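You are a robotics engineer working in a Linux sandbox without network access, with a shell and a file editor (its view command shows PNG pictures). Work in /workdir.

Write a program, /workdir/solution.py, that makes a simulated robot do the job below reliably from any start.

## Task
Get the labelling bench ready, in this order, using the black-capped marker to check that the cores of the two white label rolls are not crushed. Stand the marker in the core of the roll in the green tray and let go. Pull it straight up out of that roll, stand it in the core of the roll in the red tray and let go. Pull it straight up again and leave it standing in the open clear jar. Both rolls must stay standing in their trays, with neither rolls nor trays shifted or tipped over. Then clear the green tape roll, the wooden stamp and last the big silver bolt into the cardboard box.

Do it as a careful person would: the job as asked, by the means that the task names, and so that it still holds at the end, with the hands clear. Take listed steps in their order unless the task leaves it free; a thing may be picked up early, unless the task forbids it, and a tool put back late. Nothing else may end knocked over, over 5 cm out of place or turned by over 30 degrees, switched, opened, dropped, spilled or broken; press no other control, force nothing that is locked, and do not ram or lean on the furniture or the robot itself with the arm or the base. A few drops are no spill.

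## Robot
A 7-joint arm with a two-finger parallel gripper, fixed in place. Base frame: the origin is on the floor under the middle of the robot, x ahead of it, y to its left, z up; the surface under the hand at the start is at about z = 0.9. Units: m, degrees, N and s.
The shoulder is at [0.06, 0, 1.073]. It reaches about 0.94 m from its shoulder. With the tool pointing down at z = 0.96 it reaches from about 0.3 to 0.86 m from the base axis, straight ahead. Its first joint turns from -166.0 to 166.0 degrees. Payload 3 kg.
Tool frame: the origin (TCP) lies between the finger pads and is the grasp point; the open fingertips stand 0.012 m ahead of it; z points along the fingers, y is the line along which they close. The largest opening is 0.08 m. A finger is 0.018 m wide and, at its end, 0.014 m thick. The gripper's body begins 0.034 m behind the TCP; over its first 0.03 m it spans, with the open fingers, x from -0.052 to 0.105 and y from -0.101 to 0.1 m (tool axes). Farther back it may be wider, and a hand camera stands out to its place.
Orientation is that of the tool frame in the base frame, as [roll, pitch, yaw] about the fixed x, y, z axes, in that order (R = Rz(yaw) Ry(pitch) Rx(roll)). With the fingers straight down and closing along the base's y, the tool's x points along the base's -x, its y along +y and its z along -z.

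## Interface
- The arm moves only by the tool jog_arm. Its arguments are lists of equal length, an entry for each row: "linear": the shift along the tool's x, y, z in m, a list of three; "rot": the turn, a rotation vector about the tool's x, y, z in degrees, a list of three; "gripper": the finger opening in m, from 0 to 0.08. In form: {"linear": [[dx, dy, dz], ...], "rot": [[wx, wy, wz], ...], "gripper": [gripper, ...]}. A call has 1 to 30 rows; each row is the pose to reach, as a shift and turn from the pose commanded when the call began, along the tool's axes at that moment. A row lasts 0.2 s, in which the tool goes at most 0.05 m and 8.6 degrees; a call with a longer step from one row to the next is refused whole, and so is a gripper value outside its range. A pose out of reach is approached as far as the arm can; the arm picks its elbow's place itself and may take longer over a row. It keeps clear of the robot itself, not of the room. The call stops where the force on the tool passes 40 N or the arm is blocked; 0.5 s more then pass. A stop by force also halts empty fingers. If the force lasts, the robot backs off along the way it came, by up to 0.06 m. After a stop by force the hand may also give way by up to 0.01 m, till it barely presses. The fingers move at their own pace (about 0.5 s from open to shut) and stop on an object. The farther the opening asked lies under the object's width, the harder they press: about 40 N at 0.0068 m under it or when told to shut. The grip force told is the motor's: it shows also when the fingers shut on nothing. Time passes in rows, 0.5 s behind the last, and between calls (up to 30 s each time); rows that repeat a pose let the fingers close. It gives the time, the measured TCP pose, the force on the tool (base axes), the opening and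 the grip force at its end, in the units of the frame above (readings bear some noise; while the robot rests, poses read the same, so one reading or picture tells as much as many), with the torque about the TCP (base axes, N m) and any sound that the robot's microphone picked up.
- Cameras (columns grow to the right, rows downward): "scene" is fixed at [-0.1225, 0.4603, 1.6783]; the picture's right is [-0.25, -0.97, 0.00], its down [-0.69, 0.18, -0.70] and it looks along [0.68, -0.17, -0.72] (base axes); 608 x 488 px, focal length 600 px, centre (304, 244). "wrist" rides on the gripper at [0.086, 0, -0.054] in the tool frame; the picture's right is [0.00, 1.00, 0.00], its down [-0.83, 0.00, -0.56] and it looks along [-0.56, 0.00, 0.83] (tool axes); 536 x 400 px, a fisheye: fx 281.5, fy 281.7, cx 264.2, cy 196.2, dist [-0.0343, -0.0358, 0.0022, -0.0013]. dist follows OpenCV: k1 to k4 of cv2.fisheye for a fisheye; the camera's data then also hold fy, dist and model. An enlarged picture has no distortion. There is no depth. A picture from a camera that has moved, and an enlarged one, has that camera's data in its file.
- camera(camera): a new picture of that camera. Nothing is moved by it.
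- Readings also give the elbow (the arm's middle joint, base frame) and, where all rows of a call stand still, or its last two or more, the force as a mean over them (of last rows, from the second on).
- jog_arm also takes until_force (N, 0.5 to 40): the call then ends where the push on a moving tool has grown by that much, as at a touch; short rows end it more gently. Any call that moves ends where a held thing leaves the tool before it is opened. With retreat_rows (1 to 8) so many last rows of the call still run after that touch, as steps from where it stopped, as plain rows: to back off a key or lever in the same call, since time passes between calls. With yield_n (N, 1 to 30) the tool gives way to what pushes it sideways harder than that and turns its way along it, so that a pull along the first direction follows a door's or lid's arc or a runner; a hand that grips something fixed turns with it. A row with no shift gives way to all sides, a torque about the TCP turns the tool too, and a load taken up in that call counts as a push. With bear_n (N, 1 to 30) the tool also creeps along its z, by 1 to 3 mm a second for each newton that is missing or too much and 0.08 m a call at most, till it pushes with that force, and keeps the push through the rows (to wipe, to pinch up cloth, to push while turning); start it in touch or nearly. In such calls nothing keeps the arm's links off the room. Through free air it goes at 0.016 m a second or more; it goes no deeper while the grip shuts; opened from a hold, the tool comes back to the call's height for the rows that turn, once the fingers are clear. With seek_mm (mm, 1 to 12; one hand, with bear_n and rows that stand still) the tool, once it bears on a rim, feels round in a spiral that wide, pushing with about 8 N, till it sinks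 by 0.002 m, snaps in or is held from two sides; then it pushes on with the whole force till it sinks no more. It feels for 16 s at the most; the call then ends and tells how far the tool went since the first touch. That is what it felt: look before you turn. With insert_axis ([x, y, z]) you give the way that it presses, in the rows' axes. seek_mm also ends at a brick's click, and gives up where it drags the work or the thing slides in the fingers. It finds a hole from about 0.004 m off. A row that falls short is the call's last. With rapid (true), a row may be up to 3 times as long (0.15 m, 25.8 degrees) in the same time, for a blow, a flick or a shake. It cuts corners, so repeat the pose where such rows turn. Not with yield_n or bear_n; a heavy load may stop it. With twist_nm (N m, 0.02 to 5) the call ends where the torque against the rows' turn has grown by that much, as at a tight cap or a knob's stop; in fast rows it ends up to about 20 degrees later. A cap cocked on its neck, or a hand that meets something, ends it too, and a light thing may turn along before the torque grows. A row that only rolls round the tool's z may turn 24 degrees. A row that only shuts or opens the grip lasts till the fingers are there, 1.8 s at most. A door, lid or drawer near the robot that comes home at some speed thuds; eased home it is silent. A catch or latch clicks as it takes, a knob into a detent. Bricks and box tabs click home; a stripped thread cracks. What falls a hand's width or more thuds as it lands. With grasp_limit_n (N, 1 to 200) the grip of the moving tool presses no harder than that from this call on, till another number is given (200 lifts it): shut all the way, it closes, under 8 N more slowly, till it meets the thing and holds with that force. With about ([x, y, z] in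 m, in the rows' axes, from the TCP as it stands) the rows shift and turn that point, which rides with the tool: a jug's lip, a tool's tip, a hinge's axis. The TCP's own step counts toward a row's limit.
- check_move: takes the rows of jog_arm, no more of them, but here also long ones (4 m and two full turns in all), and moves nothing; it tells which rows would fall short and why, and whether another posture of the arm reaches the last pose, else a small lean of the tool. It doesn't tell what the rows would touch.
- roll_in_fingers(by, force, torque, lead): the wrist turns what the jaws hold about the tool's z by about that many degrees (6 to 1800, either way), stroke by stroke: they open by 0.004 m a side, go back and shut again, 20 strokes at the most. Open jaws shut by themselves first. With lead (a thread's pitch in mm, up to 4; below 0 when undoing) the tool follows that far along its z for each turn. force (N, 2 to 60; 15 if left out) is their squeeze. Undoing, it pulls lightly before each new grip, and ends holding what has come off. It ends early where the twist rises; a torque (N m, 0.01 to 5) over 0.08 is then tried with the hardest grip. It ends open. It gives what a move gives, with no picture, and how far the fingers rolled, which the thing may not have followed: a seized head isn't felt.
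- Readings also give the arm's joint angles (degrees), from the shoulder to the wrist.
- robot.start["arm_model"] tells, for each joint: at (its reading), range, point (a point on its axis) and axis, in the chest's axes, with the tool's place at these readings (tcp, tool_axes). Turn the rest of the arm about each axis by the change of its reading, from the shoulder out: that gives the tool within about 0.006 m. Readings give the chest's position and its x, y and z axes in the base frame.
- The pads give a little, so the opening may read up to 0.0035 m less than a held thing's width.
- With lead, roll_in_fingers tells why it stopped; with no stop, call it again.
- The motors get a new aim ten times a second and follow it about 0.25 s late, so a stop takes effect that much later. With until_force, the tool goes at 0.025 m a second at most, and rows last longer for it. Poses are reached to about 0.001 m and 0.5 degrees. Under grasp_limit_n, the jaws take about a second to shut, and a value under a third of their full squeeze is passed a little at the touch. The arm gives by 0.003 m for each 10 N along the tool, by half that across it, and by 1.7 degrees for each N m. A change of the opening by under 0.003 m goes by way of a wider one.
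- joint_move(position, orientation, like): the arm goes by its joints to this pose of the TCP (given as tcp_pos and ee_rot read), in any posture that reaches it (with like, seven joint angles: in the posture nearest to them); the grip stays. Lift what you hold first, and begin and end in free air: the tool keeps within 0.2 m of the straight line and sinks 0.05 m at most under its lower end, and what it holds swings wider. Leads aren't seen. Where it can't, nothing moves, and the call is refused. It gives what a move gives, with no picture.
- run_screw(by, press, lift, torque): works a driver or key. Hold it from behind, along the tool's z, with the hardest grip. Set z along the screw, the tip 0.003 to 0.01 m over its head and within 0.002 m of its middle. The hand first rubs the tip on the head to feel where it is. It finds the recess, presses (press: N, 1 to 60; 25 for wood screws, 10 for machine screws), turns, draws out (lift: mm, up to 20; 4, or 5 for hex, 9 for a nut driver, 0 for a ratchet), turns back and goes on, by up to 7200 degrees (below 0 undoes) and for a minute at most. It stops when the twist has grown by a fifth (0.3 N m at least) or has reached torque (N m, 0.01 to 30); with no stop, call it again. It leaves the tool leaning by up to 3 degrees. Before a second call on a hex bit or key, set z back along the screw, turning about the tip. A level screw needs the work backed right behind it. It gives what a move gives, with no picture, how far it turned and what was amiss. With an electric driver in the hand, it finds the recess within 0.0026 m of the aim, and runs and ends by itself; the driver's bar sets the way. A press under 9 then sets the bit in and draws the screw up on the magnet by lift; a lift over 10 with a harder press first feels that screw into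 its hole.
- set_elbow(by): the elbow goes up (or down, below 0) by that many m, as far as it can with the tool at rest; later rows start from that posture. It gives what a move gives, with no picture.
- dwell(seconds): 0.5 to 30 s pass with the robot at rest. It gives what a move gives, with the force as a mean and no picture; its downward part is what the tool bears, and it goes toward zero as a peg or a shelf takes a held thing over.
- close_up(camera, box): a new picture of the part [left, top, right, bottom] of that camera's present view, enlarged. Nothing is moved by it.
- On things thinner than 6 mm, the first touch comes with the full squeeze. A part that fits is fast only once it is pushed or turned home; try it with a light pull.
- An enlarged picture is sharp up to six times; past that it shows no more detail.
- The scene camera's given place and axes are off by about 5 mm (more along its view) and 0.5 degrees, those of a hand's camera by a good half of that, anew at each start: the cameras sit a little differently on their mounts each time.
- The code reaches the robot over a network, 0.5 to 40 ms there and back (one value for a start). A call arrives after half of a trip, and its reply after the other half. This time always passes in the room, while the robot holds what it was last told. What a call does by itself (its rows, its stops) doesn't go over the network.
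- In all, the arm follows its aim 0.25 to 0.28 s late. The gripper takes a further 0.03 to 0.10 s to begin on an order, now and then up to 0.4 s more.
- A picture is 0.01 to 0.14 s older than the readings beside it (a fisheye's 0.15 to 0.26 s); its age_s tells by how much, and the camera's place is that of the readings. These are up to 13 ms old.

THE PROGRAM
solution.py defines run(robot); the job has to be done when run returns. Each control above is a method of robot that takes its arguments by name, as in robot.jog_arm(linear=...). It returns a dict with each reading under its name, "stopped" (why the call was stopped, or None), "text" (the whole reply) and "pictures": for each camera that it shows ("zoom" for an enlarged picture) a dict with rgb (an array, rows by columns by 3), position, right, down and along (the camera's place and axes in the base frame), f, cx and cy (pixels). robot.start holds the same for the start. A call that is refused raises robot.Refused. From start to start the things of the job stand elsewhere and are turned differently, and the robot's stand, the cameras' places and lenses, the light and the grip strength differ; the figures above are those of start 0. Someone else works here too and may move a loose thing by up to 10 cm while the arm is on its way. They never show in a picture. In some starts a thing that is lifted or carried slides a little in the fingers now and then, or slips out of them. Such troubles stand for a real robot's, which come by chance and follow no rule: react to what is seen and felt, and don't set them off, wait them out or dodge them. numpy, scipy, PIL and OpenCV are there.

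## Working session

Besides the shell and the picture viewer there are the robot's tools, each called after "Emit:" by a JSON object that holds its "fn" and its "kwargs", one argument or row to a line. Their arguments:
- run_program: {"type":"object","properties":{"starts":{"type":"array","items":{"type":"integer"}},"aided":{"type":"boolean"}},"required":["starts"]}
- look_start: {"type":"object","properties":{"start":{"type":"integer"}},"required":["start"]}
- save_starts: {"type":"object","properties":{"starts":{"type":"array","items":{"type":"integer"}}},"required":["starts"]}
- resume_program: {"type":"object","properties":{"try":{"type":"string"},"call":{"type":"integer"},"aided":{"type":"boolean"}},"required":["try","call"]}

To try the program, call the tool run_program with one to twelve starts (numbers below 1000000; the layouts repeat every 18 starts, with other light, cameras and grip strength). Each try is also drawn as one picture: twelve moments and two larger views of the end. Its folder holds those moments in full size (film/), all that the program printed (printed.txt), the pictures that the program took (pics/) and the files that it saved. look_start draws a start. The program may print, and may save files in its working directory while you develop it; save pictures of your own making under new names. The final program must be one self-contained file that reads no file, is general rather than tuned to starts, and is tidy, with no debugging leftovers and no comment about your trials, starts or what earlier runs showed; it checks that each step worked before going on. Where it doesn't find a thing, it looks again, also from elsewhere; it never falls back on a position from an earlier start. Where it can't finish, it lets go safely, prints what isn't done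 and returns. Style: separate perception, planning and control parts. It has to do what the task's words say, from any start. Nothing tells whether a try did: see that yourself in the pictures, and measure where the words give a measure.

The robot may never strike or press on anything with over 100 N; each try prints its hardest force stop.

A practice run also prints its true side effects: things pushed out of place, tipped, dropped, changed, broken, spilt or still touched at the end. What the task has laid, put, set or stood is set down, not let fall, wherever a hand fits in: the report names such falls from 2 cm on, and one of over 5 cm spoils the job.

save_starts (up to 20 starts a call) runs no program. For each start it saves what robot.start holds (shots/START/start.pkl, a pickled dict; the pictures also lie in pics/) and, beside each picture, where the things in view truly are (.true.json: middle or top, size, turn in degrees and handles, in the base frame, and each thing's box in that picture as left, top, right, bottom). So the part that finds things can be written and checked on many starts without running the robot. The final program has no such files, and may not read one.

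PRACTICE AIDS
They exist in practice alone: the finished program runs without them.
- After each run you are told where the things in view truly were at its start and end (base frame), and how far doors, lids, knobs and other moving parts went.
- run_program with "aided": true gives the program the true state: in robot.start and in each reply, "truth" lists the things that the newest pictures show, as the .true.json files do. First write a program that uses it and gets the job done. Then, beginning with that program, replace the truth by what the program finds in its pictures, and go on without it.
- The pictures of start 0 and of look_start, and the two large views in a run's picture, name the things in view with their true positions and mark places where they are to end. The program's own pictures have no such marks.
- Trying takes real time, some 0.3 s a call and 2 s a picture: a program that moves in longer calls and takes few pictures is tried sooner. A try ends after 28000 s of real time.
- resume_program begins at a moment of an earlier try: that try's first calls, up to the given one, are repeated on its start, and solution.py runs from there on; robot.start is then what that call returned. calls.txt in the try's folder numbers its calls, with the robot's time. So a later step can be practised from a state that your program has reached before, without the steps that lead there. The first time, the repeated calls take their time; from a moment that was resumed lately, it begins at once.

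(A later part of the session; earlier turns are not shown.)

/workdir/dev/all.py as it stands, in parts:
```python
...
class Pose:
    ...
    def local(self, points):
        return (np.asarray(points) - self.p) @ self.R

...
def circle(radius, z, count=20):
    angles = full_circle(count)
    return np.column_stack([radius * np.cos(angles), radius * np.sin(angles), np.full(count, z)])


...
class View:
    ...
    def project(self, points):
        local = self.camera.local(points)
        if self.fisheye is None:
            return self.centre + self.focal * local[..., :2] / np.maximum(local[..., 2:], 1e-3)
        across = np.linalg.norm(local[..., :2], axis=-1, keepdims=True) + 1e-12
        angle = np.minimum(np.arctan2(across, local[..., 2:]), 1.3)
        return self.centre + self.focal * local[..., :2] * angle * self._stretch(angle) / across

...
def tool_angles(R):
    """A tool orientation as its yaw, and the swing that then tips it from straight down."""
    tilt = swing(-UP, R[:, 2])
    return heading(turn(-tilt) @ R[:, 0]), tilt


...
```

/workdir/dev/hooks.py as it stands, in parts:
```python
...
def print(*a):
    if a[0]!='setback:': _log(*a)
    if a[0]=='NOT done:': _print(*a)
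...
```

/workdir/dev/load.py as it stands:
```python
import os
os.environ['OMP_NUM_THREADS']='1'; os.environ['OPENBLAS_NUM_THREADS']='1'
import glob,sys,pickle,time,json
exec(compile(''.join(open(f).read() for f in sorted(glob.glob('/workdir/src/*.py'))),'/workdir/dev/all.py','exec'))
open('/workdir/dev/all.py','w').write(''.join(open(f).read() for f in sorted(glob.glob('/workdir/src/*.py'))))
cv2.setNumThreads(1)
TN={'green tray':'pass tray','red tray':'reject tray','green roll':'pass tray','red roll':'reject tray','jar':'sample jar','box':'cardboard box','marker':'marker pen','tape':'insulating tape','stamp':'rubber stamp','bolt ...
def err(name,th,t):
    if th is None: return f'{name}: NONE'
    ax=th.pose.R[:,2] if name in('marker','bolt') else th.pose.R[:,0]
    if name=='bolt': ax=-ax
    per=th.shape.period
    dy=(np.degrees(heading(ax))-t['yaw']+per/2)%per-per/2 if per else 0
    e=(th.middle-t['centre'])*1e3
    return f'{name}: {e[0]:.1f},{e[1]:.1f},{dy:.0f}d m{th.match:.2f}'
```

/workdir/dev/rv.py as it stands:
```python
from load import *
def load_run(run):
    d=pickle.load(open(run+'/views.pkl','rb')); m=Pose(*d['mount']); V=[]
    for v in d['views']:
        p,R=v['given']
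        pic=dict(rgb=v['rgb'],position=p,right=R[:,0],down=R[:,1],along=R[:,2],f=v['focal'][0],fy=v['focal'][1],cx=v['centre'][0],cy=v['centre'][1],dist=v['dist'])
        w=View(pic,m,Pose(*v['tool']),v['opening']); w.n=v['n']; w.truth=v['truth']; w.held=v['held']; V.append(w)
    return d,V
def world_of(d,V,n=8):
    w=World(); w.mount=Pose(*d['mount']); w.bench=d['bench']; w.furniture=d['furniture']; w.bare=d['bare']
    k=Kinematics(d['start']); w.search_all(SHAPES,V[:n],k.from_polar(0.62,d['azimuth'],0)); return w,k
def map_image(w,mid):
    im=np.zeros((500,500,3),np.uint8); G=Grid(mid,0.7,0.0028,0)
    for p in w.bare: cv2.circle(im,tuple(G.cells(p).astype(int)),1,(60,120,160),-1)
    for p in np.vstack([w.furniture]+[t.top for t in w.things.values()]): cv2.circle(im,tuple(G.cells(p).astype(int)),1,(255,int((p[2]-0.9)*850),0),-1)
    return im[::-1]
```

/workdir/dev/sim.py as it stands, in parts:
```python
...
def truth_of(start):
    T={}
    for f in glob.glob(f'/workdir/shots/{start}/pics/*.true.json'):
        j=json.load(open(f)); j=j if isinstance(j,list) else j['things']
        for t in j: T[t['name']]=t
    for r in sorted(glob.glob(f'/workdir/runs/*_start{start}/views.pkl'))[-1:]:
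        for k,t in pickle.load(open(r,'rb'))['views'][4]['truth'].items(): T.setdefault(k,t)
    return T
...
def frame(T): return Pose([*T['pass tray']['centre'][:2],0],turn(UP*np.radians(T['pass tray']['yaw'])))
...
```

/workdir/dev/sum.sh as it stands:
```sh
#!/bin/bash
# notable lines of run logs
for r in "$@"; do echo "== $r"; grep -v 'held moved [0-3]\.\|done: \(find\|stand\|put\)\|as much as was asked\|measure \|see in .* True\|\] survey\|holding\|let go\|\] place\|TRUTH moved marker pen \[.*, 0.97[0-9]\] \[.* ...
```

Emit:
{"fn": "run_program", "kwargs": {
  "starts": [8,9,10,11,13,14,15,16,17],
  "aided": true
}}

```text
start 8: the program ran to its end; ended at 500 s after 279 calls; force stops 0; side effects: none; picture: runs/010_start8/film.png
truly, at the start (base frame, m): marker pen middle [0.456, 0.265, 0.909], turned 9.0 degrees; pass tray middle [0.481, 0.438, 0.914], turned -135.0 degrees; table stand middle [-0.675, -1.644, 0.37], turned -135.0 degrees; reject tray middle [0.382, 0.537, 0.914], turned -135.0 degrees; sample jar middle [0.291, 0.37, 0.941], turned 19.0 degrees; insulating tape middle [0.747, 0.402, 0.909], turned 43.0 degrees; cardboard box middle [0.641, 0.236, 0.944], turned -138.0 degrees; rubber stamp middle [0.721, 0.12, 0.939], turned -94.0 degrees; bolt middle [0.484, 0.141, 0.909], turned -25.0 degrees; label roll middle [0.481, 0.438, 0.933], turned -135.0 degrees; label roll middle [0.382, 0.537, 0.933], turned -135.0 degrees; cable tie middle [0.67, 0.03, 0.902], turned -45.0 degrees; cable tie middle [0.685, 0.045, 0.902], turned -42.0 degrees
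truly, at the end (base frame, m): marker pen middle [0.291, 0.37, 0.971], turned 61.0 degrees; pass tray middle [0.481, 0.439, 0.914], turned -135.0 degrees; reject tray middle [0.382, 0.537, 0.914], turned -135.0 degrees; sample jar middle [0.291, 0.37, 0.941], turned 19.0 degrees; insulating tape middle [0.627, 0.221, 0.913], turned -44.0 degrees; cardboard box middle [0.641, 0.236, 0.944], turned -138.0 degrees; rubber stamp middle [0.669, 0.258, 0.943], turned -40.0 degrees; bolt middle [0.627, 0.222, 0.932], turned 179.0 degrees; label roll middle [0.481, 0.439, 0.933], turned -135.0 degrees; label roll middle [0.382, 0.537, 0.933], turned -135.0 degrees; cable tie middle [0.7, 0.06, 0.902], turned -39.0 degrees; cable tie middle [0.685, 0.045, 0.902], turned -42.0 degrees; cable tie middle [0.67, 0.03, 0.902], turned -45.0 degrees; top middle fixings cabinet drawer middle [0.898, 0.46, 1.132], slid to 0.0 (shut 0.0, open 0.125); middle middle fixings cabinet drawer middle [0.898, 0.46, 1.035], slid to 0.0 (shut 0.0, open 0.125); right workbench drawer middle [0.518, 0.336, 0.778], slid to 0.0 (shut 0.0, open 0.415)
truly, parts that move: print button slides from 0 (shut) to 2 (open) mm: -0 at the start, -0 to -0 on the way, -0 at the end; printer lid turns from 0 (shut) to 105 (open) degrees: -0 at the start, -0 to -0 on the way, -0 at the end; top middle fixings cabinet drawer slides from 0 (shut) to 125 (open) mm: 0 at the start, 0 to 0 on the way, 0 at the end; top left fixings cabinet drawer slides from 0 (shut) to 125 (open) mm: 0 at the start, 0 to 0 on the way, 0 at the end; top right fixings cabinet drawer slides from 0 (shut) to 125 (open) mm: 0 at the start, 0 to 0 on the way, 0 at the end; middle middle fixings cabinet drawer slides from 0 (shut) to 125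 (open) mm: 0 at the start, 0 to 0 on the way, 0 at the end; middle left fixings cabinet drawer slides from 0 (shut) to 125 (open) mm: 0 at the start, 0 to 0 on the way, 0 at the end; right workbench drawer slides from 0 (shut) to 415 (open) mm: 0 at the start, 0 to 0 on the way, 0 at the end

start 9: the program ran to its end; ended at 472 s after 261 calls; force stops 0; side effects: none; picture: runs/010_start9/film.png
truly, at the start (base frame, m): marker pen middle [0.516, 0.222, 0.909], turned -90.0 degrees; pass tray middle [0.516, 0.403, 0.914], turned -135.0 degrees; table stand middle [-0.64, -1.679, 0.37], turned -135.0 degrees; reject tray middle [0.417, 0.502, 0.914], turned -135.0 degrees; sample jar middle [0.352, 0.356, 0.941], turned -152.0 degrees; insulating tape middle [0.677, 0.407, 0.909], turned -163.0 degrees; cardboard box middle [0.861, 0.15, 0.944], turned -97.0 degrees; rubber stamp middle [0.692, 0.223, 0.939], turned -121.0 degrees; bolt middle [0.441, 0.156, 0.909], turned -59.0 degrees; label roll middle [0.516, 0.403, 0.933], turned -135.0 degrees; label roll middle [0.417, 0.502, 0.933], turned -135.0 degrees; print button middle [0.334, 0.649, 0.976], slid to -0.0 (shut 0.0, open 0.002); printer lid middle [0.369, 0.726, 0.98], turned to -0.0 degrees (shut 0.0, open 105.0); label printer middle [0.335, 0.693, 0.937], turned -45.0 degrees; ink pad middle [0.134, 0.587, 0.908], turned -135.0 degrees; jar lid middle [0.551, 0.55, 0.907], turned 49.0 degrees
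truly, at the end (base frame, m): marker pen middle [0.353, 0.355, 0.971], turned 64.0 degrees; pass tray middle [0.516, 0.403, 0.914], turned -135.0 degrees; table stand middle [-0.64, -1.679, 0.37], turned -135.0 degrees; reject tray middle [0.417, 0.502, 0.914], turned -135.0 degrees; sample jar middle [0.352, 0.356, 0.941], turned -152.0 degrees; insulating tape middle [0.862, 0.129, 0.913], turned 158.0 degrees; cardboard box middle [0.861, 0.15, 0.944], turned -97.0 degrees; rubber stamp middle [0.848, 0.14, 0.962], turned -109.0 degrees; bolt middle [0.856, 0.2, 0.91], turned -16.0 degrees; label roll middle [0.516, 0.403, 0.933], turned -135.0 degrees; label roll middle [0.417, 0.502, 0.933], turned -135.0 degrees; cable tie middle [0.735, 0.024, 0.902], turned -39.0 degrees; cable tie middle [0.721, 0.009, 0.902], turned -42.0 degrees; cable tie middle [0.706, -0.006, 0.902], turned -45.0 degrees; top right fixings cabinet drawer middle [1.025, 0.333, 1.132], slid to 0.0 (shut 0.0, open 0.125); middle right fixings cabinet drawer middle [1.025, 0.333, 1.035], slid to 0.0 (shut 0.0, open 0.125)
truly, parts that move: print button slides from 0 (shut) to 2 (open) mm: -0 at the start, -0 to -0 on the way, -0 at the end; printer lid turns from 0 (shut) to 105 (open) degrees: -0 at the start, -0 to -0 on the way, -0 at the end; top middle fixings cabinet drawer slides from 0 (shut) to 125 (open) mm: 0 at the start, 0 to 0 on the way, 0 at the end; top left fixings cabinet drawer slides from 0 (shut) to 125 (open) mm: 0 at the start, 0 to 0 on the way, 0 at the end; top right fixings cabinet drawer slides from 0 (shut) to 125 (open) mm: 0 at the start, 0 to 0 on the way, 0 at the end; middle middle fixings cabinet drawer slides from 0 (shut) to 125 (open) mm: 0 at the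 start, 0 to 0 on the way, 0 at the end; middle left fixings cabinet drawer slides from 0 (shut) to 125 (open) mm: 0 at the start, 0 to 0 on the way, 0 at the end; bottom left fixings cabinet drawer slides from 0 (shut) to 125 (open) mm: 0 at the start, 0 to 0 on the way, 0 at the end

start 10: the program ran to its end; ended at 600 s after 324 calls; force stops 0; side effects: none; picture: runs/010_start10/film.png
truly, at the start (base frame, m): marker pen middle [0.366, 0.378, 0.909], turned 177.0 degrees; pass tray middle [0.552, 0.438, 0.914], turned -135.0 degrees; table stand middle [-0.605, -1.644, 0.37], turned -135.0 degrees; reject tray middle [0.453, 0.537, 0.914], turned -135.0 degrees; sample jar middle [0.254, 0.45, 0.941], turned -49.0 degrees; insulating tape middle [0.615, 0.562, 0.909], turned 112.0 degrees; cardboard box middle [0.693, 0.26, 0.944], turned -144.0 degrees; rubber stamp middle [0.745, 0.42, 0.939], turned 3.0 degrees; bolt middle [0.605, 0.327, 0.909], turned -153.0 degrees; label roll middle [0.552, 0.438, 0.933], turned -135.0 degrees; label roll middle [0.453, 0.537, 0.933], turned -135.0 degrees
truly, at the end (base frame, m): marker pen middle [0.255, 0.451, 0.971], turned 59.0 degrees; pass tray middle [0.552, 0.438, 0.914], turned -135.0 degrees; table stand middle [-0.605, -1.644, 0.37], turned -135.0 degrees; reject tray middle [0.453, 0.537, 0.914], turned -135.0 degrees; sample jar middle [0.254, 0.45, 0.941], turned -49.0 degrees; insulating tape middle [0.707, 0.272, 0.913], turned 38.0 degrees; cardboard box middle [0.693, 0.26, 0.944], turned -144.0 degrees; rubber stamp middle [0.669, 0.242, 0.943], turned 139.0 degrees; bolt middle [0.709, 0.282, 0.931], turned -5.0 degrees; label roll middle [0.551, 0.438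, 0.933], turned -135.0 degrees; label roll middle [0.453, 0.537, 0.933], turned -135.0 degrees; cable tie middle [0.771, 0.06, 0.902], turned -39.0 degrees; cable tie middle [0.756, 0.045, 0.902], turned -42.0 degrees; cable tie middle [0.741, 0.03, 0.902], turned -45.0 degrees; middle middle fixings cabinet drawer middle [0.969, 0.46, 1.035], slid to 0.0 (shut 0.0, open 0.125); middle left fixings cabinet drawer middle [0.877, 0.551, 1.035], slid to 0.0 (shut 0.0, open 0.125)
truly, parts that move: print button slides from 0 (shut) to 2 (open) mm: -0 at the start, -0 to -0 on the way, -0 at the end; top left fixings cabinet drawer slides from 0 (shut) to 125 (open) mm: 0 at the start, 0 to 0 on the way, 0 at the end; top middle fixings cabinet drawer slides from 0 (shut) to 125 (open) mm: 0 at the start, 0 to 0 on the way, 0 at the end; middle left fixings cabinet drawer slides from 0 (shut) to 125 (open) mm: 0 at the start, 0 to 0 on the way, 0 at the end; middle middle fixings cabinet drawer slides from 0 (shut) to 125 (open) mm: 0 at the start, 0 to 0 on the way, 0 at the end; printer lid turns from 0 (shut) to 105 (open) degrees: -0 at the start, -0 to -0 on the way, -0 at the end; bottom left fixings cabinet drawer slides from 0 (shut) to 125 (open) mm: 0 at the start, 0 to 0 on the way, 0 at the end; right workbench drawer slides from 0 (shut) to 415 (open) mm: 0 at the start, 0 to 0 on the way, 0 at the end

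start 11: the program ran to its end; ended at 630 s after 316 calls; force stops 3, the hardest at 48 N; side effects: none; picture: runs/010_start11/film.png
truly, at the start (base frame, m): marker pen middle [0.448, 0.145, 0.909], turned -47.0 degrees; pass tray middle [0.552, 0.368, 0.914], turned -135.0 degrees; table stand middle [-0.605, -1.715, 0.37], turned -135.0 degrees; reject tray middle [0.453, 0.467, 0.914], turned -135.0 degrees; sample jar middle [0.325, 0.329, 0.941], turned 105.0 degrees; insulating tape middle [0.732, 0.361, 0.909], turned 149.0 degrees; cardboard box middle [0.814, 0.088, 0.944], turned 59.0 degrees; rubber stamp middle [0.832, 0.298, 0.939], turned 115.0 degrees; bolt middle [0.712, 0.255, 0.909], turned 109.0 degrees; label roll middle [0.552, 0.368, 0.933], turned -135.0 degrees; label roll middle [0.453, 0.467, 0.933], turned -135.0 degrees
truly, at the end (base frame, m): marker pen middle [0.325, 0.328, 0.971], turned 52.0 degrees; pass tray middle [0.552, 0.368, 0.914], turned -135.0 degrees; sample jar middle [0.325, 0.329, 0.941], turned 105.0 degrees; insulating tape middle [0.805, 0.07, 0.913], turned -106.0 degrees; cardboard box middle [0.814, 0.089, 0.944], turned 59.0 degrees; rubber stamp middle [0.836, 0.123, 0.95], turned 146.0 degrees; bolt middle [0.804, 0.066, 0.932], turned -2.0 degrees; cable tie middle [0.771, -0.011, 0.902], turned -39.0 degrees; cable tie middle [0.756, -0.026, 0.902], turned -42.0 degrees; cable tie middle [0.741, -0.041, 0.902], turned -45.0 degrees; top right fixings cabinet drawer middle [1.06, 0.297, 1.132], slid to 0.0 (shut 0.0, open 0.125); middle right fixings cabinet drawer middle [1.06, 0.297, 1.035], slid to 0.0 (shut 0.0, open 0.125); top middle fixings cabinet drawer middle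 [0.969, 0.389, 1.132], slid to -0.0 (shut 0.0, open 0.125); middle middle fixings cabinet drawer middle [0.969, 0.389, 1.035], slid to -0.0 (shut 0.0, open 0.125); small bolt middle [0.968, 0.391, 1.013], turned -26.0 degrees; bottom right fixings cabinet drawer middle [1.06, 0.297, 0.938], slid to 0.0 (shut 0.0, open 0.125)
truly, parts that move: print button slides from 0 (shut) to 2 (open) mm: -0 at the start, -0 to -0 on the way, -0 at the end; printer lid turns from 0 (shut) to 105 (open) degrees: -0 at the start, -0 to -0 on the way, -0 at the end; top middle fixings cabinet drawer slides from 0 (shut) to 125 (open) mm: 0 at the start, 0 to 1 on the way, -0 at the end; top left fixings cabinet drawer slides from 0 (shut) to 125 (open) mm: 0 at the start, 0 to 0 on the way, 0 at the end; middle left fixings cabinet drawer slides from 0 (shut) to 125 (open) mm: 0 at the start, 0 to 0 on the way, 0 at the end; bottom left fixings cabinet drawer slides from 0 (shut) to 125 (open) mm: 0 at the start, 0 to 0 on the way, 0 at the end; right workbench drawer slides from 0 (shut) to 415 (open) mm: 0 at the start, 0 to 0 on the way, 0 at the end; middle middle fixings cabinet drawer slides from 0 (shut) to 125 (open) mm: 0 at the start, 0 to 0.8 on the way, -0 at the end

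start 13: the program ran to its end; ended at 466 s after 273 calls; force stops 0; side effects: none; picture: runs/010_start13/film.png
truly, at the start (base frame, m): marker pen middle [0.402, 0.274, 0.909], turned 149.0 degrees; pass tray middle [0.587, 0.403, 0.914], turned -135.0 degrees; table stand middle [-0.569, -1.679, 0.37], turned -135.0 degrees; reject tray middle [0.488, 0.502, 0.914], turned -135.0 degrees; sample jar middle [0.402, 0.539, 0.941], turned -135.0 degrees; insulating tape middle [0.573, 0.112, 0.909], turned -56.0 degrees; cardboard box middle [0.78, 0.218, 0.944], turned 156.0 degrees; rubber stamp middle [0.901, 0.129, 0.939], turned 161.0 degrees; bolt middle [0.504, 0.336, 0.909], turned 42.0 degrees; label roll middle [0.587, 0.403, 0.933], turned -135.0 degrees; label roll middle [0.488, 0.502, 0.933], turned -135.0 degrees; ink pad middle [0.205, 0.587, 0.908], turned -135.0 degrees; print button middle [0.405, 0.649, 0.976], slid to -0.0 (shut 0.0, open 0.002); lot card middle [0.11, 0.718, 0.9], turned -43.0 degrees; label printer middle [0.406, 0.693, 0.937], turned -45.0 degrees; printer lid middle [0.44, 0.726, 0.98], turned to -0.0 degrees (shut 0.0, open 105.0)
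truly, at the end (base frame, m): marker pen middle [0.403, 0.539, 0.971], turned 101.0 degrees; pass tray middle [0.587, 0.403, 0.914], turned -135.0 degrees; table stand middle [-0.569, -1.679, 0.37], turned -135.0 degrees; reject tray middle [0.488, 0.502, 0.914], turned -135.0 degrees; sample jar middle [0.402, 0.539, 0.941], turned -135.0 degrees; insulating tape middle [0.757, 0.223, 0.913], turned -170.0 degrees; cardboard box middle [0.78, 0.218, 0.944], turned 156.0 degrees; rubber stamp middle [0.809, 0.206, 0.943], turned -121.0 degrees; bolt middle [0.764, 0.219, 0.931], turned -62.0 degrees; label roll middle [0.587, 0.403, 0.933], turned -135.0 degrees; label roll middle [0.488, 0.502, 0.933], turned -135.0 degrees; cable tie middle [0.806, 0.024, 0.902], turned -39.0 degrees; cable tie middle [0.791, 0.009, 0.902], turned -42.0 degrees; cable tie middle [0.776, -0.006, 0.902], turned -45.0 degrees; middle middle fixings cabinet drawer middle [1.004, 0.424, 1.035], slid to 0.0 (shut 0.0, open 0.125); small bolt middle [1.004, 0.426, 1.012], turned -32.0 degrees
truly, parts that move: print button slides from 0 (shut) to 2 (open) mm: -0 at the start, -0 to -0 on the way, -0 at the end; printer lid turns from 0 (shut) to 105 (open) degrees: -0 at the start, -0 to -0 on the way, -0 at the end; top left fixings cabinet drawer slides from 0 (shut) to 125 (open) mm: 0 at the start, 0 to 0 on the way, 0 at the end; top middle fixings cabinet drawer slides from 0 (shut) to 125 (open) mm: 0 at the start, 0 to 0 on the way, 0 at the end; middle left fixings cabinet drawer slides from 0 (shut) to 125 (open) mm: 0 at the start, 0 to 0 on the way, 0 at the end; bottom left fixings cabinet drawer slides from 0 (shut) to 125 (open) mm: 0 at the start, 0 to 0 on the way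, 0 at the end; right workbench drawer slides from 0 (shut) to 415 (open) mm: 0 at the start, 0 to 0 on the way, 0 at the end; middle middle fixings cabinet drawer slides from 0 (shut) to 125 (open) mm: 0 at the start, 0 to 0 on the way, 0 at the end

start 14: the program ran to its end; ended at 520 s after 262 calls; force stops 0; side effects: none; picture: runs/010_start14/film.png
truly, at the start (base frame, m): marker pen middle [0.409, 0.313, 0.909], turned -76.0 degrees; pass tray middle [0.552, 0.438, 0.914], turned -135.0 degrees; table stand middle [-0.605, -1.644, 0.37], turned -135.0 degrees; reject tray middle [0.453, 0.537, 0.914], turned -135.0 degrees; sample jar middle [0.366, 0.574, 0.941], turned -135.0 degrees; insulating tape middle [0.581, 0.313, 0.909], turned -66.0 degrees; cardboard box middle [0.86, 0.167, 0.944], turned 70.0 degrees; rubber stamp middle [0.713, 0.313, 0.939], turned -42.0 degrees; bolt middle [0.666, 0.163, 0.909], turned -128.0 degrees; label roll middle [0.552, 0.438, 0.933], turned -135.0 degrees; label roll middle [0.453, 0.537, 0.933], turned -135.0 degrees; print button middle [0.37, 0.684, 0.976], slid to -0.0 (shut 0.0, open 0.002); ink pad middle [0.17, 0.622, 0.908], turned -135.0 degrees
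truly, at the end (base frame, m): marker pen middle [0.365, 0.577, 0.971], turned -132.0 degrees; pass tray middle [0.552, 0.438, 0.914], turned -135.0 degrees; reject tray middle [0.453, 0.537, 0.914], turned -135.0 degrees; sample jar middle [0.367, 0.574, 0.941], turned -135.0 degrees; insulating tape middle [0.855, 0.147, 0.913], turned -109.0 degrees; cardboard box middle [0.86, 0.167, 0.944], turned 70.0 degrees; rubber stamp middle [0.844, 0.154, 0.962], turned -112.0 degrees; bolt middle [0.847, 0.196, 0.913], turned -151.0 degrees; label roll middle [0.552, 0.438, 0.933], turned -135.0 degrees; label roll middle [0.452, 0.538, 0.933], turned -135.0 degrees; cable tie middle [0.771, 0.06, 0.902], turned -39.0 degrees; cable tie middle [0.756, 0.045, 0.902], turned -42.0 degrees; cable tie middle [0.741, 0.03, 0.902], turned -45.0 degrees; top right fixings cabinet drawer middle [1.06, 0.368, 1.132], slid to 0.0 (shut 0.0, open 0.125); middle right fixings cabinet drawer middle [1.06, 0.368, 1.035], slid to 0.0 (shut 0.0, open 0.125); top middle fixings cabinet drawer middle [0.969, 0.46, 1.132], slid to 0.0 (shut 0.0, open 0.125)
truly, parts that move: print button slides from 0 (shut) to 2 (open) mm: -0 at the start, -0 to -0 on the way, -0 at the end; top middle fixings cabinet drawer slides from 0 (shut) to 125 (open) mm: 0 at the start, 0 to 0 on the way, 0 at the end; top left fixings cabinet drawer slides from 0 (shut) to 125 (open) mm: 0 at the start, 0 to 0 on the way, 0 at the end; printer lid turns from 0 (shut) to 105 (open) degrees: -0 at the start, -0 to -0 on the way, -0 at the end; middle left fixings cabinet drawer slides from 0 (shut) to 125 (open) mm: 0 at the start, 0 to 0 on the way, 0 at the end; bottom left fixings cabinet drawer slides from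 0 (shut) to 125 (open) mm: 0 at the start, 0 to 0 on the way, 0 at the end; middle middle fixings cabinet drawer slides from 0 (shut) to 125 (open) mm: 0 at the start, 0 to 0 on the way, 0 at the end; top right fixings cabinet drawer slides from 0 (shut) to 125 (open) mm: 0 at the start, 0 to 0 on the way, 0 at the end

start 15: the program ran to its end; ended at 516 s after 294 calls; force stops 0; side effects: none; picture: runs/010_start15/film.png
truly, at the start (base frame, m): marker pen middle [0.371, 0.206, 0.909], turned -20.0 degrees; pass tray middle [0.516, 0.332, 0.914], turned -135.0 degrees; table stand middle [-0.64, -1.75, 0.37], turned -135.0 degrees; reject tray middle [0.417, 0.431, 0.914], turned -135.0 degrees; sample jar middle [0.222, 0.358, 0.941], turned -165.0 degrees; insulating tape middle [0.788, 0.175, 0.909], turned -101.0 degrees; cardboard box middle [0.588, 0.156, 0.944], turned -106.0 degrees; rubber stamp middle [0.607, 0.401, 0.939], turned -83.0 degrees; bolt middle [0.59, -0.027, 0.909], turned -157.0 degrees; label roll middle [0.516, 0.332, 0.933], turned -135.0 degrees; label roll middle [0.417, 0.431, 0.933], turned -135.0 degrees; print button middle [0.334, 0.578, 0.976], slid to -0.0 (shut 0.0, open 0.002); printer lid middle [0.369, 0.656, 0.98], turned to -0.0 degrees (shut 0.0, open 105.0); label printer middle [0.335, 0.622, 0.937], turned -45.0 degrees; ink pad middle [0.134, 0.516, 0.908], turned -135.0 degrees; jar lid middle [0.551, 0.48, 0.907], turned 49.0 degrees
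truly, at the end (base frame, m): marker pen middle [0.223, 0.358, 0.971], turned 97.0 degrees; pass tray middle [0.516, 0.332, 0.914], turned -135.0 degrees; reject tray middle [0.417, 0.431, 0.914], turned -135.0 degrees; sample jar middle [0.222, 0.358, 0.941], turned -165.0 degrees; insulating tape middle [0.584, 0.136, 0.913], turned -143.0 degrees; cardboard box middle [0.588, 0.156, 0.944], turned -106.0 degrees; rubber stamp middle [0.598, 0.191, 0.943], turned -11.0 degrees; bolt middle [0.589, 0.138, 0.932], turned 28.0 degrees; label roll middle [0.516, 0.332, 0.933], turned -135.0 degrees; label roll middle [0.417, 0.431, 0.933], turned -135.0 degrees; cable tie middle [0.735, -0.046, 0.902], turned -39.0 degrees; cable tie middle [0.721, -0.061, 0.902], turned -42.0 degrees; cable tie middle [0.706, -0.076, 0.902], turned -45.0 degrees; jar lid middle [0.551, 0.48, 0.907], turned 49.0 degrees; top left fixings cabinet drawer middle [0.842, 0.445, 1.132], slid to 0.0 (shut 0.0, open 0.125); middle left fixings cabinet drawer middle [0.842, 0.445, 1.035], slid to 0.0 (shut 0.0, open 0.125)
truly, parts that move: print button slides from 0 (shut) to 2 (open) mm: -0 at the start, -0 to -0 on the way, -0 at the end; printer lid turns from 0 (shut) to 105 (open) degrees: -0 at the start, -0 to -0 on the way, -0 at the end; top left fixings cabinet drawer slides from 0 (shut) to 125 (open) mm: 0 at the start, 0 to 0 on the way, 0 at the end; top middle fixings cabinet drawer slides from 0 (shut) to 125 (open) mm: 0 at the start, 0 to 0 on the way, 0 at the end; middle left fixings cabinet drawer slides from 0 (shut) to 125 (open) mm: 0 at the start, 0 to 0 on the way, 0 at the end; middle middle fixings cabinet drawer slides from 0 (shut) to 125 (open) mm: 0 at the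 start, 0 to 0 on the way, 0 at the end; top right fixings cabinet drawer slides from 0 (shut) to 125 (open) mm: 0 at the start, 0 to 0 on the way, 0 at the end; bottom left fixings cabinet drawer slides from 0 (shut) to 125 (open) mm: 0 at the start, 0 to 0 on the way, 0 at the end

start 16: the program ran to its end; ended at 485 s after 264 calls; force stops 0; side effects: none; picture: runs/010_start16/film.png
truly, at the start (base frame, m): marker pen middle [0.332, 0.308, 0.909], turned -150.0 degrees; pass tray middle [0.516, 0.332, 0.914], turned -135.0 degrees; table stand middle [-0.64, -1.75, 0.37], turned -135.0 degrees; reject tray middle [0.417, 0.431, 0.914], turned -135.0 degrees; sample jar middle [0.228, 0.346, 0.941], turned -81.0 degrees; insulating tape middle [0.82, 0.201, 0.909], turned 77.0 degrees; cardboard box middle [0.581, 0.134, 0.944], turned 122.0 degrees; rubber stamp middle [0.765, 0.088, 0.939], turned 118.0 degrees; bolt middle [0.429, 0.241, 0.909], turned -99.0 degrees; label roll middle [0.516, 0.332, 0.933], turned -135.0 degrees; label roll middle [0.417, 0.431, 0.933], turned -135.0 degrees; print button middle [0.334, 0.578, 0.976], slid to -0.0 (shut 0.0, open 0.002); jar lid middle [0.551, 0.48, 0.907], turned 49.0 degrees; printer lid middle [0.369, 0.656, 0.98], turned to -0.0 degrees (shut 0.0, open 105.0)
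truly, at the end (base frame, m): marker pen middle [0.229, 0.344, 0.971], turned 78.0 degrees; pass tray middle [0.516, 0.332, 0.914], turned -135.0 degrees; reject tray middle [0.417, 0.431, 0.914], turned -135.0 degrees; sample jar middle [0.228, 0.346, 0.941], turned -81.0 degrees; insulating tape middle [0.57, 0.152, 0.913], turned -133.0 degrees; cardboard box middle [0.581, 0.134, 0.944], turned 122.0 degrees; rubber stamp middle [0.596, 0.109, 0.943], turned 31.0 degrees; bolt middle [0.565, 0.157, 0.932], turned 30.0 degrees; label roll middle [0.516, 0.332, 0.933], turned -135.0 degrees; label roll middle [0.417, 0.431, 0.933], turned -135.0 degrees; cable tie middle [0.735, -0.046, 0.902], turned -39.0 degrees; cable tie middle [0.721, -0.062, 0.902], turned -42.0 degrees; cable tie middle [0.706, -0.076, 0.902], turned -45.0 degrees; jar lid middle [0.551, 0.48, 0.907], turned 49.0 degrees; top left fixings cabinet drawer middle [0.842, 0.445, 1.132], slid to 0.0 (shut 0.0, open 0.125); middle left fixings cabinet drawer middle [0.842, 0.445, 1.035], slid to 0.0 (shut 0.0, open 0.125)
truly, parts that move: print button slides from 0 (shut) to 2 (open) mm: -0 at the start, -0 to -0 on the way, -0 at the end; printer lid turns from 0 (shut) to 105 (open) degrees: -0 at the start, -0 to -0 on the way, -0 at the end; top left fixings cabinet drawer slides from 0 (shut) to 125 (open) mm: 0 at the start, 0 to 0 on the way, 0 at the end; top middle fixings cabinet drawer slides from 0 (shut) to 125 (open) mm: 0 at the start, 0 to 0 on the way, 0 at the end; middle left fixings cabinet drawer slides from 0 (shut) to 125 (open) mm: 0 at the start, 0 to 0 on the way, 0 at the end; middle middle fixings cabinet drawer slides from 0 (shut) to 125 (open) mm: 0 at the start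, 0 to 0 on the way, 0 at the end; top right fixings cabinet drawer slides from 0 (shut) to 125 (open) mm: 0 at the start, 0 to 0 on the way, 0 at the end; bottom left fixings cabinet drawer slides from 0 (shut) to 125 (open) mm: 0 at the start, 0 to 0 on the way, 0 at the end

start 17: the program ran to its end; ended at 478 s after 291 calls; force stops 0; side effects: none; picture: runs/010_start17/film.png
truly, at the start (base frame, m): marker pen middle [0.433, 0.252, 0.909], turned 64.0 degrees; pass tray middle [0.516, 0.403, 0.914], turned -135.0 degrees; table stand middle [-0.64, -1.679, 0.37], turned -135.0 degrees; reject tray middle [0.417, 0.502, 0.914], turned -135.0 degrees; sample jar middle [0.375, 0.325, 0.941], turned -138.0 degrees; insulating tape middle [0.786, 0.267, 0.909], turned 25.0 degrees; cardboard box middle [0.781, 0.091, 0.944], turned -44.0 degrees; rubber stamp middle [0.628, 0.199, 0.939], turned 129.0 degrees; bolt middle [0.63, 0.357, 0.909], turned 21.0 degrees; label roll middle [0.516, 0.403, 0.933], turned -135.0 degrees; label roll middle [0.417, 0.502, 0.933], turned -135.0 degrees; print button middle [0.334, 0.649, 0.976], slid to -0.0 (shut 0.0, open 0.002)
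truly, at the end (base frame, m): marker pen middle [0.375, 0.324, 0.971], turned 54.0 degrees; pass tray middle [0.516, 0.403, 0.914], turned -135.0 degrees; sample jar middle [0.375, 0.325, 0.941], turned -138.0 degrees; insulating tape middle [0.799, 0.074, 0.913], turned 30.0 degrees; cardboard box middle [0.781, 0.091, 0.944], turned -44.0 degrees; rubber stamp middle [0.764, 0.108, 0.943], turned 38.0 degrees; bolt middle [0.803, 0.077, 0.932], turned 0.0 degrees; label roll middle [0.516, 0.403, 0.933], turned -135.0 degrees; cable tie middle [0.735, 0.024, 0.902], turned -39.0 degrees; cable tie middle [0.721, 0.009, 0.902], turned -42.0 degrees; cable tie middle [0.706, -0.006, 0.902], turned -45.0 degrees; top right fixings cabinet drawer middle [1.025, 0.333, 1.132], slid to 0.0 (shut 0.0, open 0.125); middle right fixings cabinet drawer middle [1.025, 0.333, 1.035], slid to 0.0 (shut 0.0, open 0.125); top middle fixings cabinet drawer middle [0.933, 0.424, 1.132], slid to 0.0 (shut 0.0, open 0.125); middle middle fixings cabinet drawer middle [0.933, 0.424, 1.035], slid to 0.0 (shut 0.0, open 0.125); small bolt middle [0.933, 0.426, 1.012], turned -32.0 degrees
truly, parts that move: print button slides from 0 (shut) to 2 (open) mm: -0 at the start, -0 to -0 on the way, -0 at the end; printer lid turns from 0 (shut) to 105 (open) degrees: -0 at the start, -0 to -0 on the way, -0 at the end; top middle fixings cabinet drawer slides from 0 (shut) to 125 (open) mm: 0 at the start, 0 to 0 on the way, 0 at the end; top left fixings cabinet drawer slides from 0 (shut) to 125 (open) mm: 0 at the start, 0 to 0 on the way, 0 at the end; top right fixings cabinet drawer slides from 0 (shut) to 125 (open) mm: 0 at the start, 0 to 0 on the way, 0 at the end; middle left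 fixings cabinet drawer slides from 0 (shut) to 125 (open) mm: 0 at the start, 0 to 0 on the way, 0 at the end; bottom left fixings cabinet drawer slides from 0 (shut) to 125 (open) mm: 0 at the start, 0 to 0 on the way, 0 at the end; right workbench drawer slides from 0 (shut) to 415 (open) mm: 0 at the start, 0 to 0 on the way, 0 at the end
```

```bash
cd /workdir; W=135 dev/sum.sh runs/010_* | grep -v 'changed [0-9]\{4\}'
```

```text
== runs/010_start10
[48 139s] STOP jog_arm stopped in row 22: the held thing left the tool; the commanded pose is now  [0.3726, 0.3766, 0.9711] [0.3, 0.6, 
[48 139s] SETBACK a move fell short (stopped in row 22: the held thing left the tool; the commanded pose is now the measured one)
[50 145s] FIND AGAIN marker
[56 156s] NEARBY True marker:-1.3,-0.1,0.8 m0.79 [-0.16  0.99  0.  ] 0
[84 200s] TRUTH moved marker pen [0.376, 0.353, 0.911] [0.376, 0.353, 0.909] -50.0 0
[147 293s] held moved 14.7 [ 35.8  -0.5 122.2] [-0.272  0.016 -0.962] marker:-2.2,-0.1,1.4 m0.94 89
[234 426s] TRUTH moved insulating tape [0.708, 0.272, 0.95] [0.707, 0.272, 0.913] 38.0 0
[283 528s] TRUTH moved bolt [0.605, 0.327, 0.909] [0.546, 0.299, 0.909] -154.0 0
[284 530s] TRUTH moved bolt [0.546, 0.299, 0.909] [0.538, 0.295, 0.909] -154.0 0
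[285 530s] SETBACK the bolt is no longer under the fingers
[290 543s] TRACKED 74mm bolt:0.1,-0.2,-1.8 m0.79
real 751s cpu 114s
== runs/010_start11
[39 122s] TRUTH moved marker pen [0.448, 0.145, 0.909] [0.449, 0.147, 0.909] -46.0 0
[170 328s] TRUTH moved insulating tape [0.806, 0.07, 0.95] [0.805, 0.07, 0.913] -106.0 0
[193 377s] SETBACK the fingers met something on their way down
[196 384s] STOP jog_arm stopped in row 3: the force on the tool passed its limit at 41 N (the readi [0.8336, 0.2985, 1.0699] [1.4, 2.8,
[196 384s] SETBACK a move fell short (stopped in row 3: the force on the tool passed its limit at 41 N (the readings are from after the
[216 437s] SETBACK the fingers met something on their way down
[219 445s] STOP jog_arm stopped in row 3: the force on the tool passed its limit at 46 N (the readi [0.8325, 0.2971, 1.0731] [3.8, -0.8
[219 445s] SETBACK a move fell short (stopped in row 3: the force on the tool passed its limit at 46 N (the readings are from after the
[239 497s] SETBACK the fingers met something on their way down
[242 505s] STOP jog_arm stopped in row 3: the force on the tool passed its limit at 48 N (the readi [0.8317, 0.2959, 1.0758] [-2.3, -1.
[242 505s] SETBACK a move fell short (stopped in row 3: the force on the tool passed its limit at 48 N (the readings are from after the
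real 778s cpu 133s
== runs/010_start13
[163 302s] TRUTH moved insulating tape [0.573, 0.112, 0.909] [0.571, 0.109, 0.91] -60.0 0
[183 342s] SETBACK there is no free way to take hold of the stamp
[187 346s] SETBACK there is no free way to take hold of the stamp
[191 351s] SETBACK there is no free way to take hold of the stamp
[195 356s] SETBACK there is no free way to take hold of the stamp
[199 361s] SETBACK there is no free way to take hold of the stamp
[203 365s] SETBACK there is no free way to take hold of the stamp
real 680s cpu 106s
== runs/010_start14
[35 118s] TRUTH moved marker pen [0.409, 0.313, 0.909] [0.482, 0.341, 0.909] -73.0 169
[36 120s] TRUTH moved marker pen [0.482, 0.341, 0.909] [0.499, 0.347, 0.908] -74.0 162
[38 121s] SETBACK the marker is no longer under the fingers
[44 137s] TRACKED 96mm marker:-0.1,1.7,2.5 m0.64
[249 465s] SETBACK there is no free way to a viewpoint
[256 511s] NEARBY False bolt:NONE  0
[260 517s] changed 813
real 757s cpu 152s
== runs/010_start15
[29 109s] TRACKED 36mm bolt:36.9,-3.8,-1.3 m0.60
[34 118s] TRUTH moved marker pen [0.371, 0.206, 0.909] [0.414, 0.178, 0.909] -20.0 0
[36 120s] SETBACK the marker is no longer under the fingers
[41 132s] TRACKED 54mm marker:4.5,0.8,1.3 m0.80
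[44 136s] TRACKED 37mm bolt:0.3,1.6,-1.3 m0.86
[217 391s] TRUTH moved insulating tape [0.584, 0.137, 0.95] [0.584, 0.136, 0.913] -143.0 0
real 676s cpu 104s
== runs/010_start16
real 663s cpu 95s
== runs/010_start17
[51 133s] TRUTH moved marker pen [0.5, 0.221, 0.912] [0.5, 0.221, 0.909] 63.0 0
[117 221s] held moved 4.2 [ 28.3  -0.  109.6] [-0.262  0.006 -0.965] marker:-1.5,-0.1,0.6 m0.93 90
[155 269s] held moved 13.3 [ 32.7  -0.2 122.1] [-0.252  0.007 -0.968] marker:-1.0,-0.3,1.5 m0.93 90
real 674s cpu 98s
== runs/010_start8
[65 166s] TRUTH moved marker pen [0.469, 0.226, 0.909] [0.467, 0.224, 0.909] 129.0 0
[148 277s] held moved 5.0 [ 30.    0.1 110. ] [-0.264  0.007 -0.964] marker:-0.7,1.1,0.7 m0.92 90
real 681s cpu 103s
== runs/010_start9
[176 315s] TRUTH moved insulating tape [0.677, 0.407, 0.909] [0.68, 0.408, 0.91] -158.0 1
[259 469s] changed 765
real 689s cpu 121s
```

```bash
cd /workdir; sed -n '186,198p' runs/010_start11/calls.txt | cut -c1-200; grep 'stamp' runs/010_start11/log.txt | tail -7 | cut -c1-150; ls runs/010_start11/film | head -20 | tr '\n' ' '; cd dev; python3 - <<'E'
from sim import *
d,V=load_run('/workdir/runs/010_start11'); ims=[]
for v in V:
    if 186<v.n<200:
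        print(v.n,v.tool.p,np.degrees(tool_angles(v.tool.R)[0]).round(),np.degrees(np.arcsin(v.tool.R[2,0])).round())
        im=v.rgb.copy(); f=d['furniture']; f=f[np.linalg.norm(f[:,:2]-[0.83,0.3],axis=1)<0.2]
        for p in v.project(f*[1,1,0]+[0,0,.9]).astype(int): cv2.circle(im,tuple(p),1,(255,0,0),-1)
        ims.append(im)
cv2.imwrite('/tmp/m.png',np.hstack(ims[:3])[...,::-1])
E
```

```text
186 370.5 s jog_arm
187 371.2 s jog_arm
188 372.0 s jog_arm
189 372.7 s jog_arm
190 373.4 s jog_arm
191 374.4 s dwell
192 374.5 s camera
193 376.8 s jog_arm
194 380.8 s jog_arm
195 382.1 s jog_arm
196 384.5 s jog_arm
197 386.4 s jog_arm
198 387.1 s jog_arm
[249 522s] measure stamp:0.3,0.1,1.4 m0.90
[252 531s] measure stamp:-0.7,-0.5,1.4 m0.90
[263 544s] holding stamp p[0.8314 0.2972 0.9597] yaw-152 lean-19 q[ 23  50  -4  66   8  46 -12] w0.0301
[267 549s] place stamp 0.0065 4.5
[272 558s] let go stamp p[0.8307 0.1143 0.9801] yaw-120 lean-10 q[  5  45   2  66   7  63 -56] w0.0301 [-0.1, 0.2, 1.4] low z 0.9203
[273 558s] TRUTH moved rubber stamp [0.829, 0.112, 0.959] [0.836, 0.123, 0.95] 146.0 31
[278 566s] done: put the stamp in the box
00_0s.png 01_33s.png 02_80s.png 03_122s.png 04_149s.png 05_189s.png 06_225s.png 07_288s.png 08_339s.png 09_426s.png 10_516s.png 11_630s.png 192 [0.835 0.299 0.994] 27.0 23.0
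```

View /tmp/m.png

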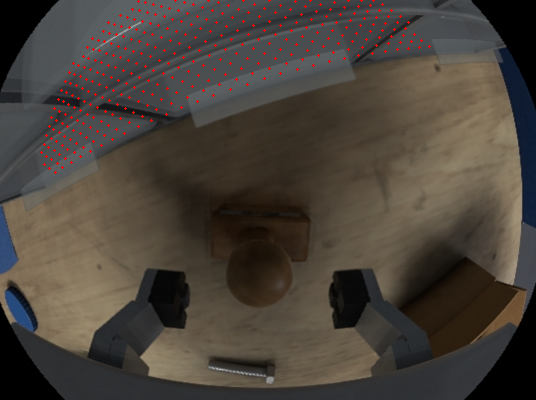

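```bash
cd /workdir/dev; python3 - <<'E'
from sim import *
T=truth_of(0)
for f in glob.glob('/workdir/shots/*/pics/*.true.json'):
    j=json.load(open(f)); j=j if isinstance(j,list) else j['things']
    c=[t for t in j if 'cabinet' in t['name']]
    if len(c)>3:
        st=int(f.split('/')[3]); F=frame(truth_of(st))
        for t in c[:4]: print(st,t['name'],F.local(t['centre']),t['size'],t['yaw'],[F.local(h) for h in t.get('handles',[])])
        break
for st in range(18):
    r=sorted(glob.glob(f'/workdir/runs/*_start{st}/views.pkl'))
    if not r: continue
    d=pickle.load(open(r[-1],'rb')); TT=truth_of(st); F=frame(TT); f=F.local(d['furniture']); f=f[f[:,2]>1.1]
    f=f[np.abs(f[:,0])<0.6]; lab=[n for n in ('stamp','tape','bolt','box') if F.local(TT[TN[n]]['centre'])[0]<-0.15]
    g=f[(f[:,0]<-0.2)&(f[:,1]>-0.1)]
    print(st,'front x',np.sort(g[:,0])[[-1,-30]],'y',np.sort(g[:,1])[[0,-1]],'z',g[:,2].max().round(2),[(n,F.local(TT[TN[n]]['centre'])[:2]) for n in lab])
E
```

```text
0 front x [-0.24  -0.245] y [0.091 0.498] z 1.2 []
1 front x [-0.245 -0.245] y [0.092 0.5  ] z 1.2 []
2 front x [-0.242 -0.242] y [0.086 0.499] z 1.2 []
3 front x [-0.242 -0.242] y [0.089 0.496] z 1.2 [('stamp', array([-0.217,  0.035]))]
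4 front x [-0.243 -0.243] y [0.086 0.499] z 1.2 [('stamp', array([-0.173,  0.182]))]
5 front x [-0.241 -0.241] y [0.088 0.496] z 1.2 []
6 front x [-0.24 -0.24] y [0.09  0.497] z 1.2 []
7 front x [-0.24  -0.246] y [0.088 0.49 ] z 1.2 [('tape', array([-0.171,  0.204]))]
8 front x [-0.243 -0.243] y [0.087 0.5  ] z 1.2 [('tape', array([-0.163,  0.214]))]
9 front x [-0.24 -0.24] y [0.085 0.498] z 1.2 []
10 front x [-0.241 -0.241] y [0.085 0.492] z 1.2 []
11 front x [-0.243 -0.243] y [0.089 0.497] z 1.2 []
13 front x [-0.238 -0.243] y [0.091 0.498] z 1.2 []
14 front x [-0.24  -0.245] y [0.085 0.498] z 1.2 []
15 front x [-0.242 -0.242] y [0.09  0.498] z 1.2 []
16 front x [-0.241 -0.241] y [0.088 0.495] z 1.2 []
17 front x [-0.244 -0.244] y [0.086 0.499] z 1.2 []
```

```bash
cd /workdir/dev; python3 - <<'E'
from sim import *
d,V=load_run('/workdir/runs/010_start11'); TT=truth_of(11); F=frame(TT)
print(F.R[:,0],[ (n,F.local(TT[TN[n]]['centre'])[:2]) for n in('stamp','box','tape')], F.local([0.06,0,0]))
for c in ([1.06, 0.297, 1.132],[0.969, 0.389, 1.035],[0.877+.0, 0.481, 1.035]): print(F.local(c))
f=F.local(d['furniture']); f=f[(f[:,2]>1.1)&(np.abs(f[:,0])<0.6)]; g=f[f[:,0]>-0.1]
print(np.histogram(f[:,0],bins=8)[1], np.histogram(f[:,1],bins=8))
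ims=[]
for v in V[:8]:
    c=np.array([0.93,0.35,1.04]); 
    p=v.project(c)
    if np.linalg.norm((p-v.centre)/[250,190])<0.85:
        ims.append(cv2.resize(cv2.getRectSubPix(v.rgb,(260,220),(float(p[0]),float(p[1]))),None,fx=2,fy=2))
cv2.imwrite('/tmp/m.png',np.hstack(ims[:2]+[cv2.resize(map_image(type('W',(),dict(bare=d['bare'],furniture=d['furniture'],things={})),[0.7,0.3,0]).copy()[...,::-1],(440,440))])[...,::-1])
E
```

```text
[-0.707 -0.707  0.   ] [('stamp', array([-0.148,  0.247])), ('box', array([0.013, 0.383])), ('tape', array([-0.122,  0.132]))] [ 0.608 -0.088  0.   ]
[-0.309  0.409  1.132]
[-0.31   0.28   1.035]
[-0.31   0.15   1.035]
[-0.39  -0.318 -0.246 -0.173 -0.101 -0.029  0.043  0.115  0.187] (array([ 31,   9,   0,   0,  91, 297, 297, 288]), array([-0.493, -0.37 , -0.246, -0.122,  0.002,  0.125,  0.249,  0.373,
        0.497]))
```

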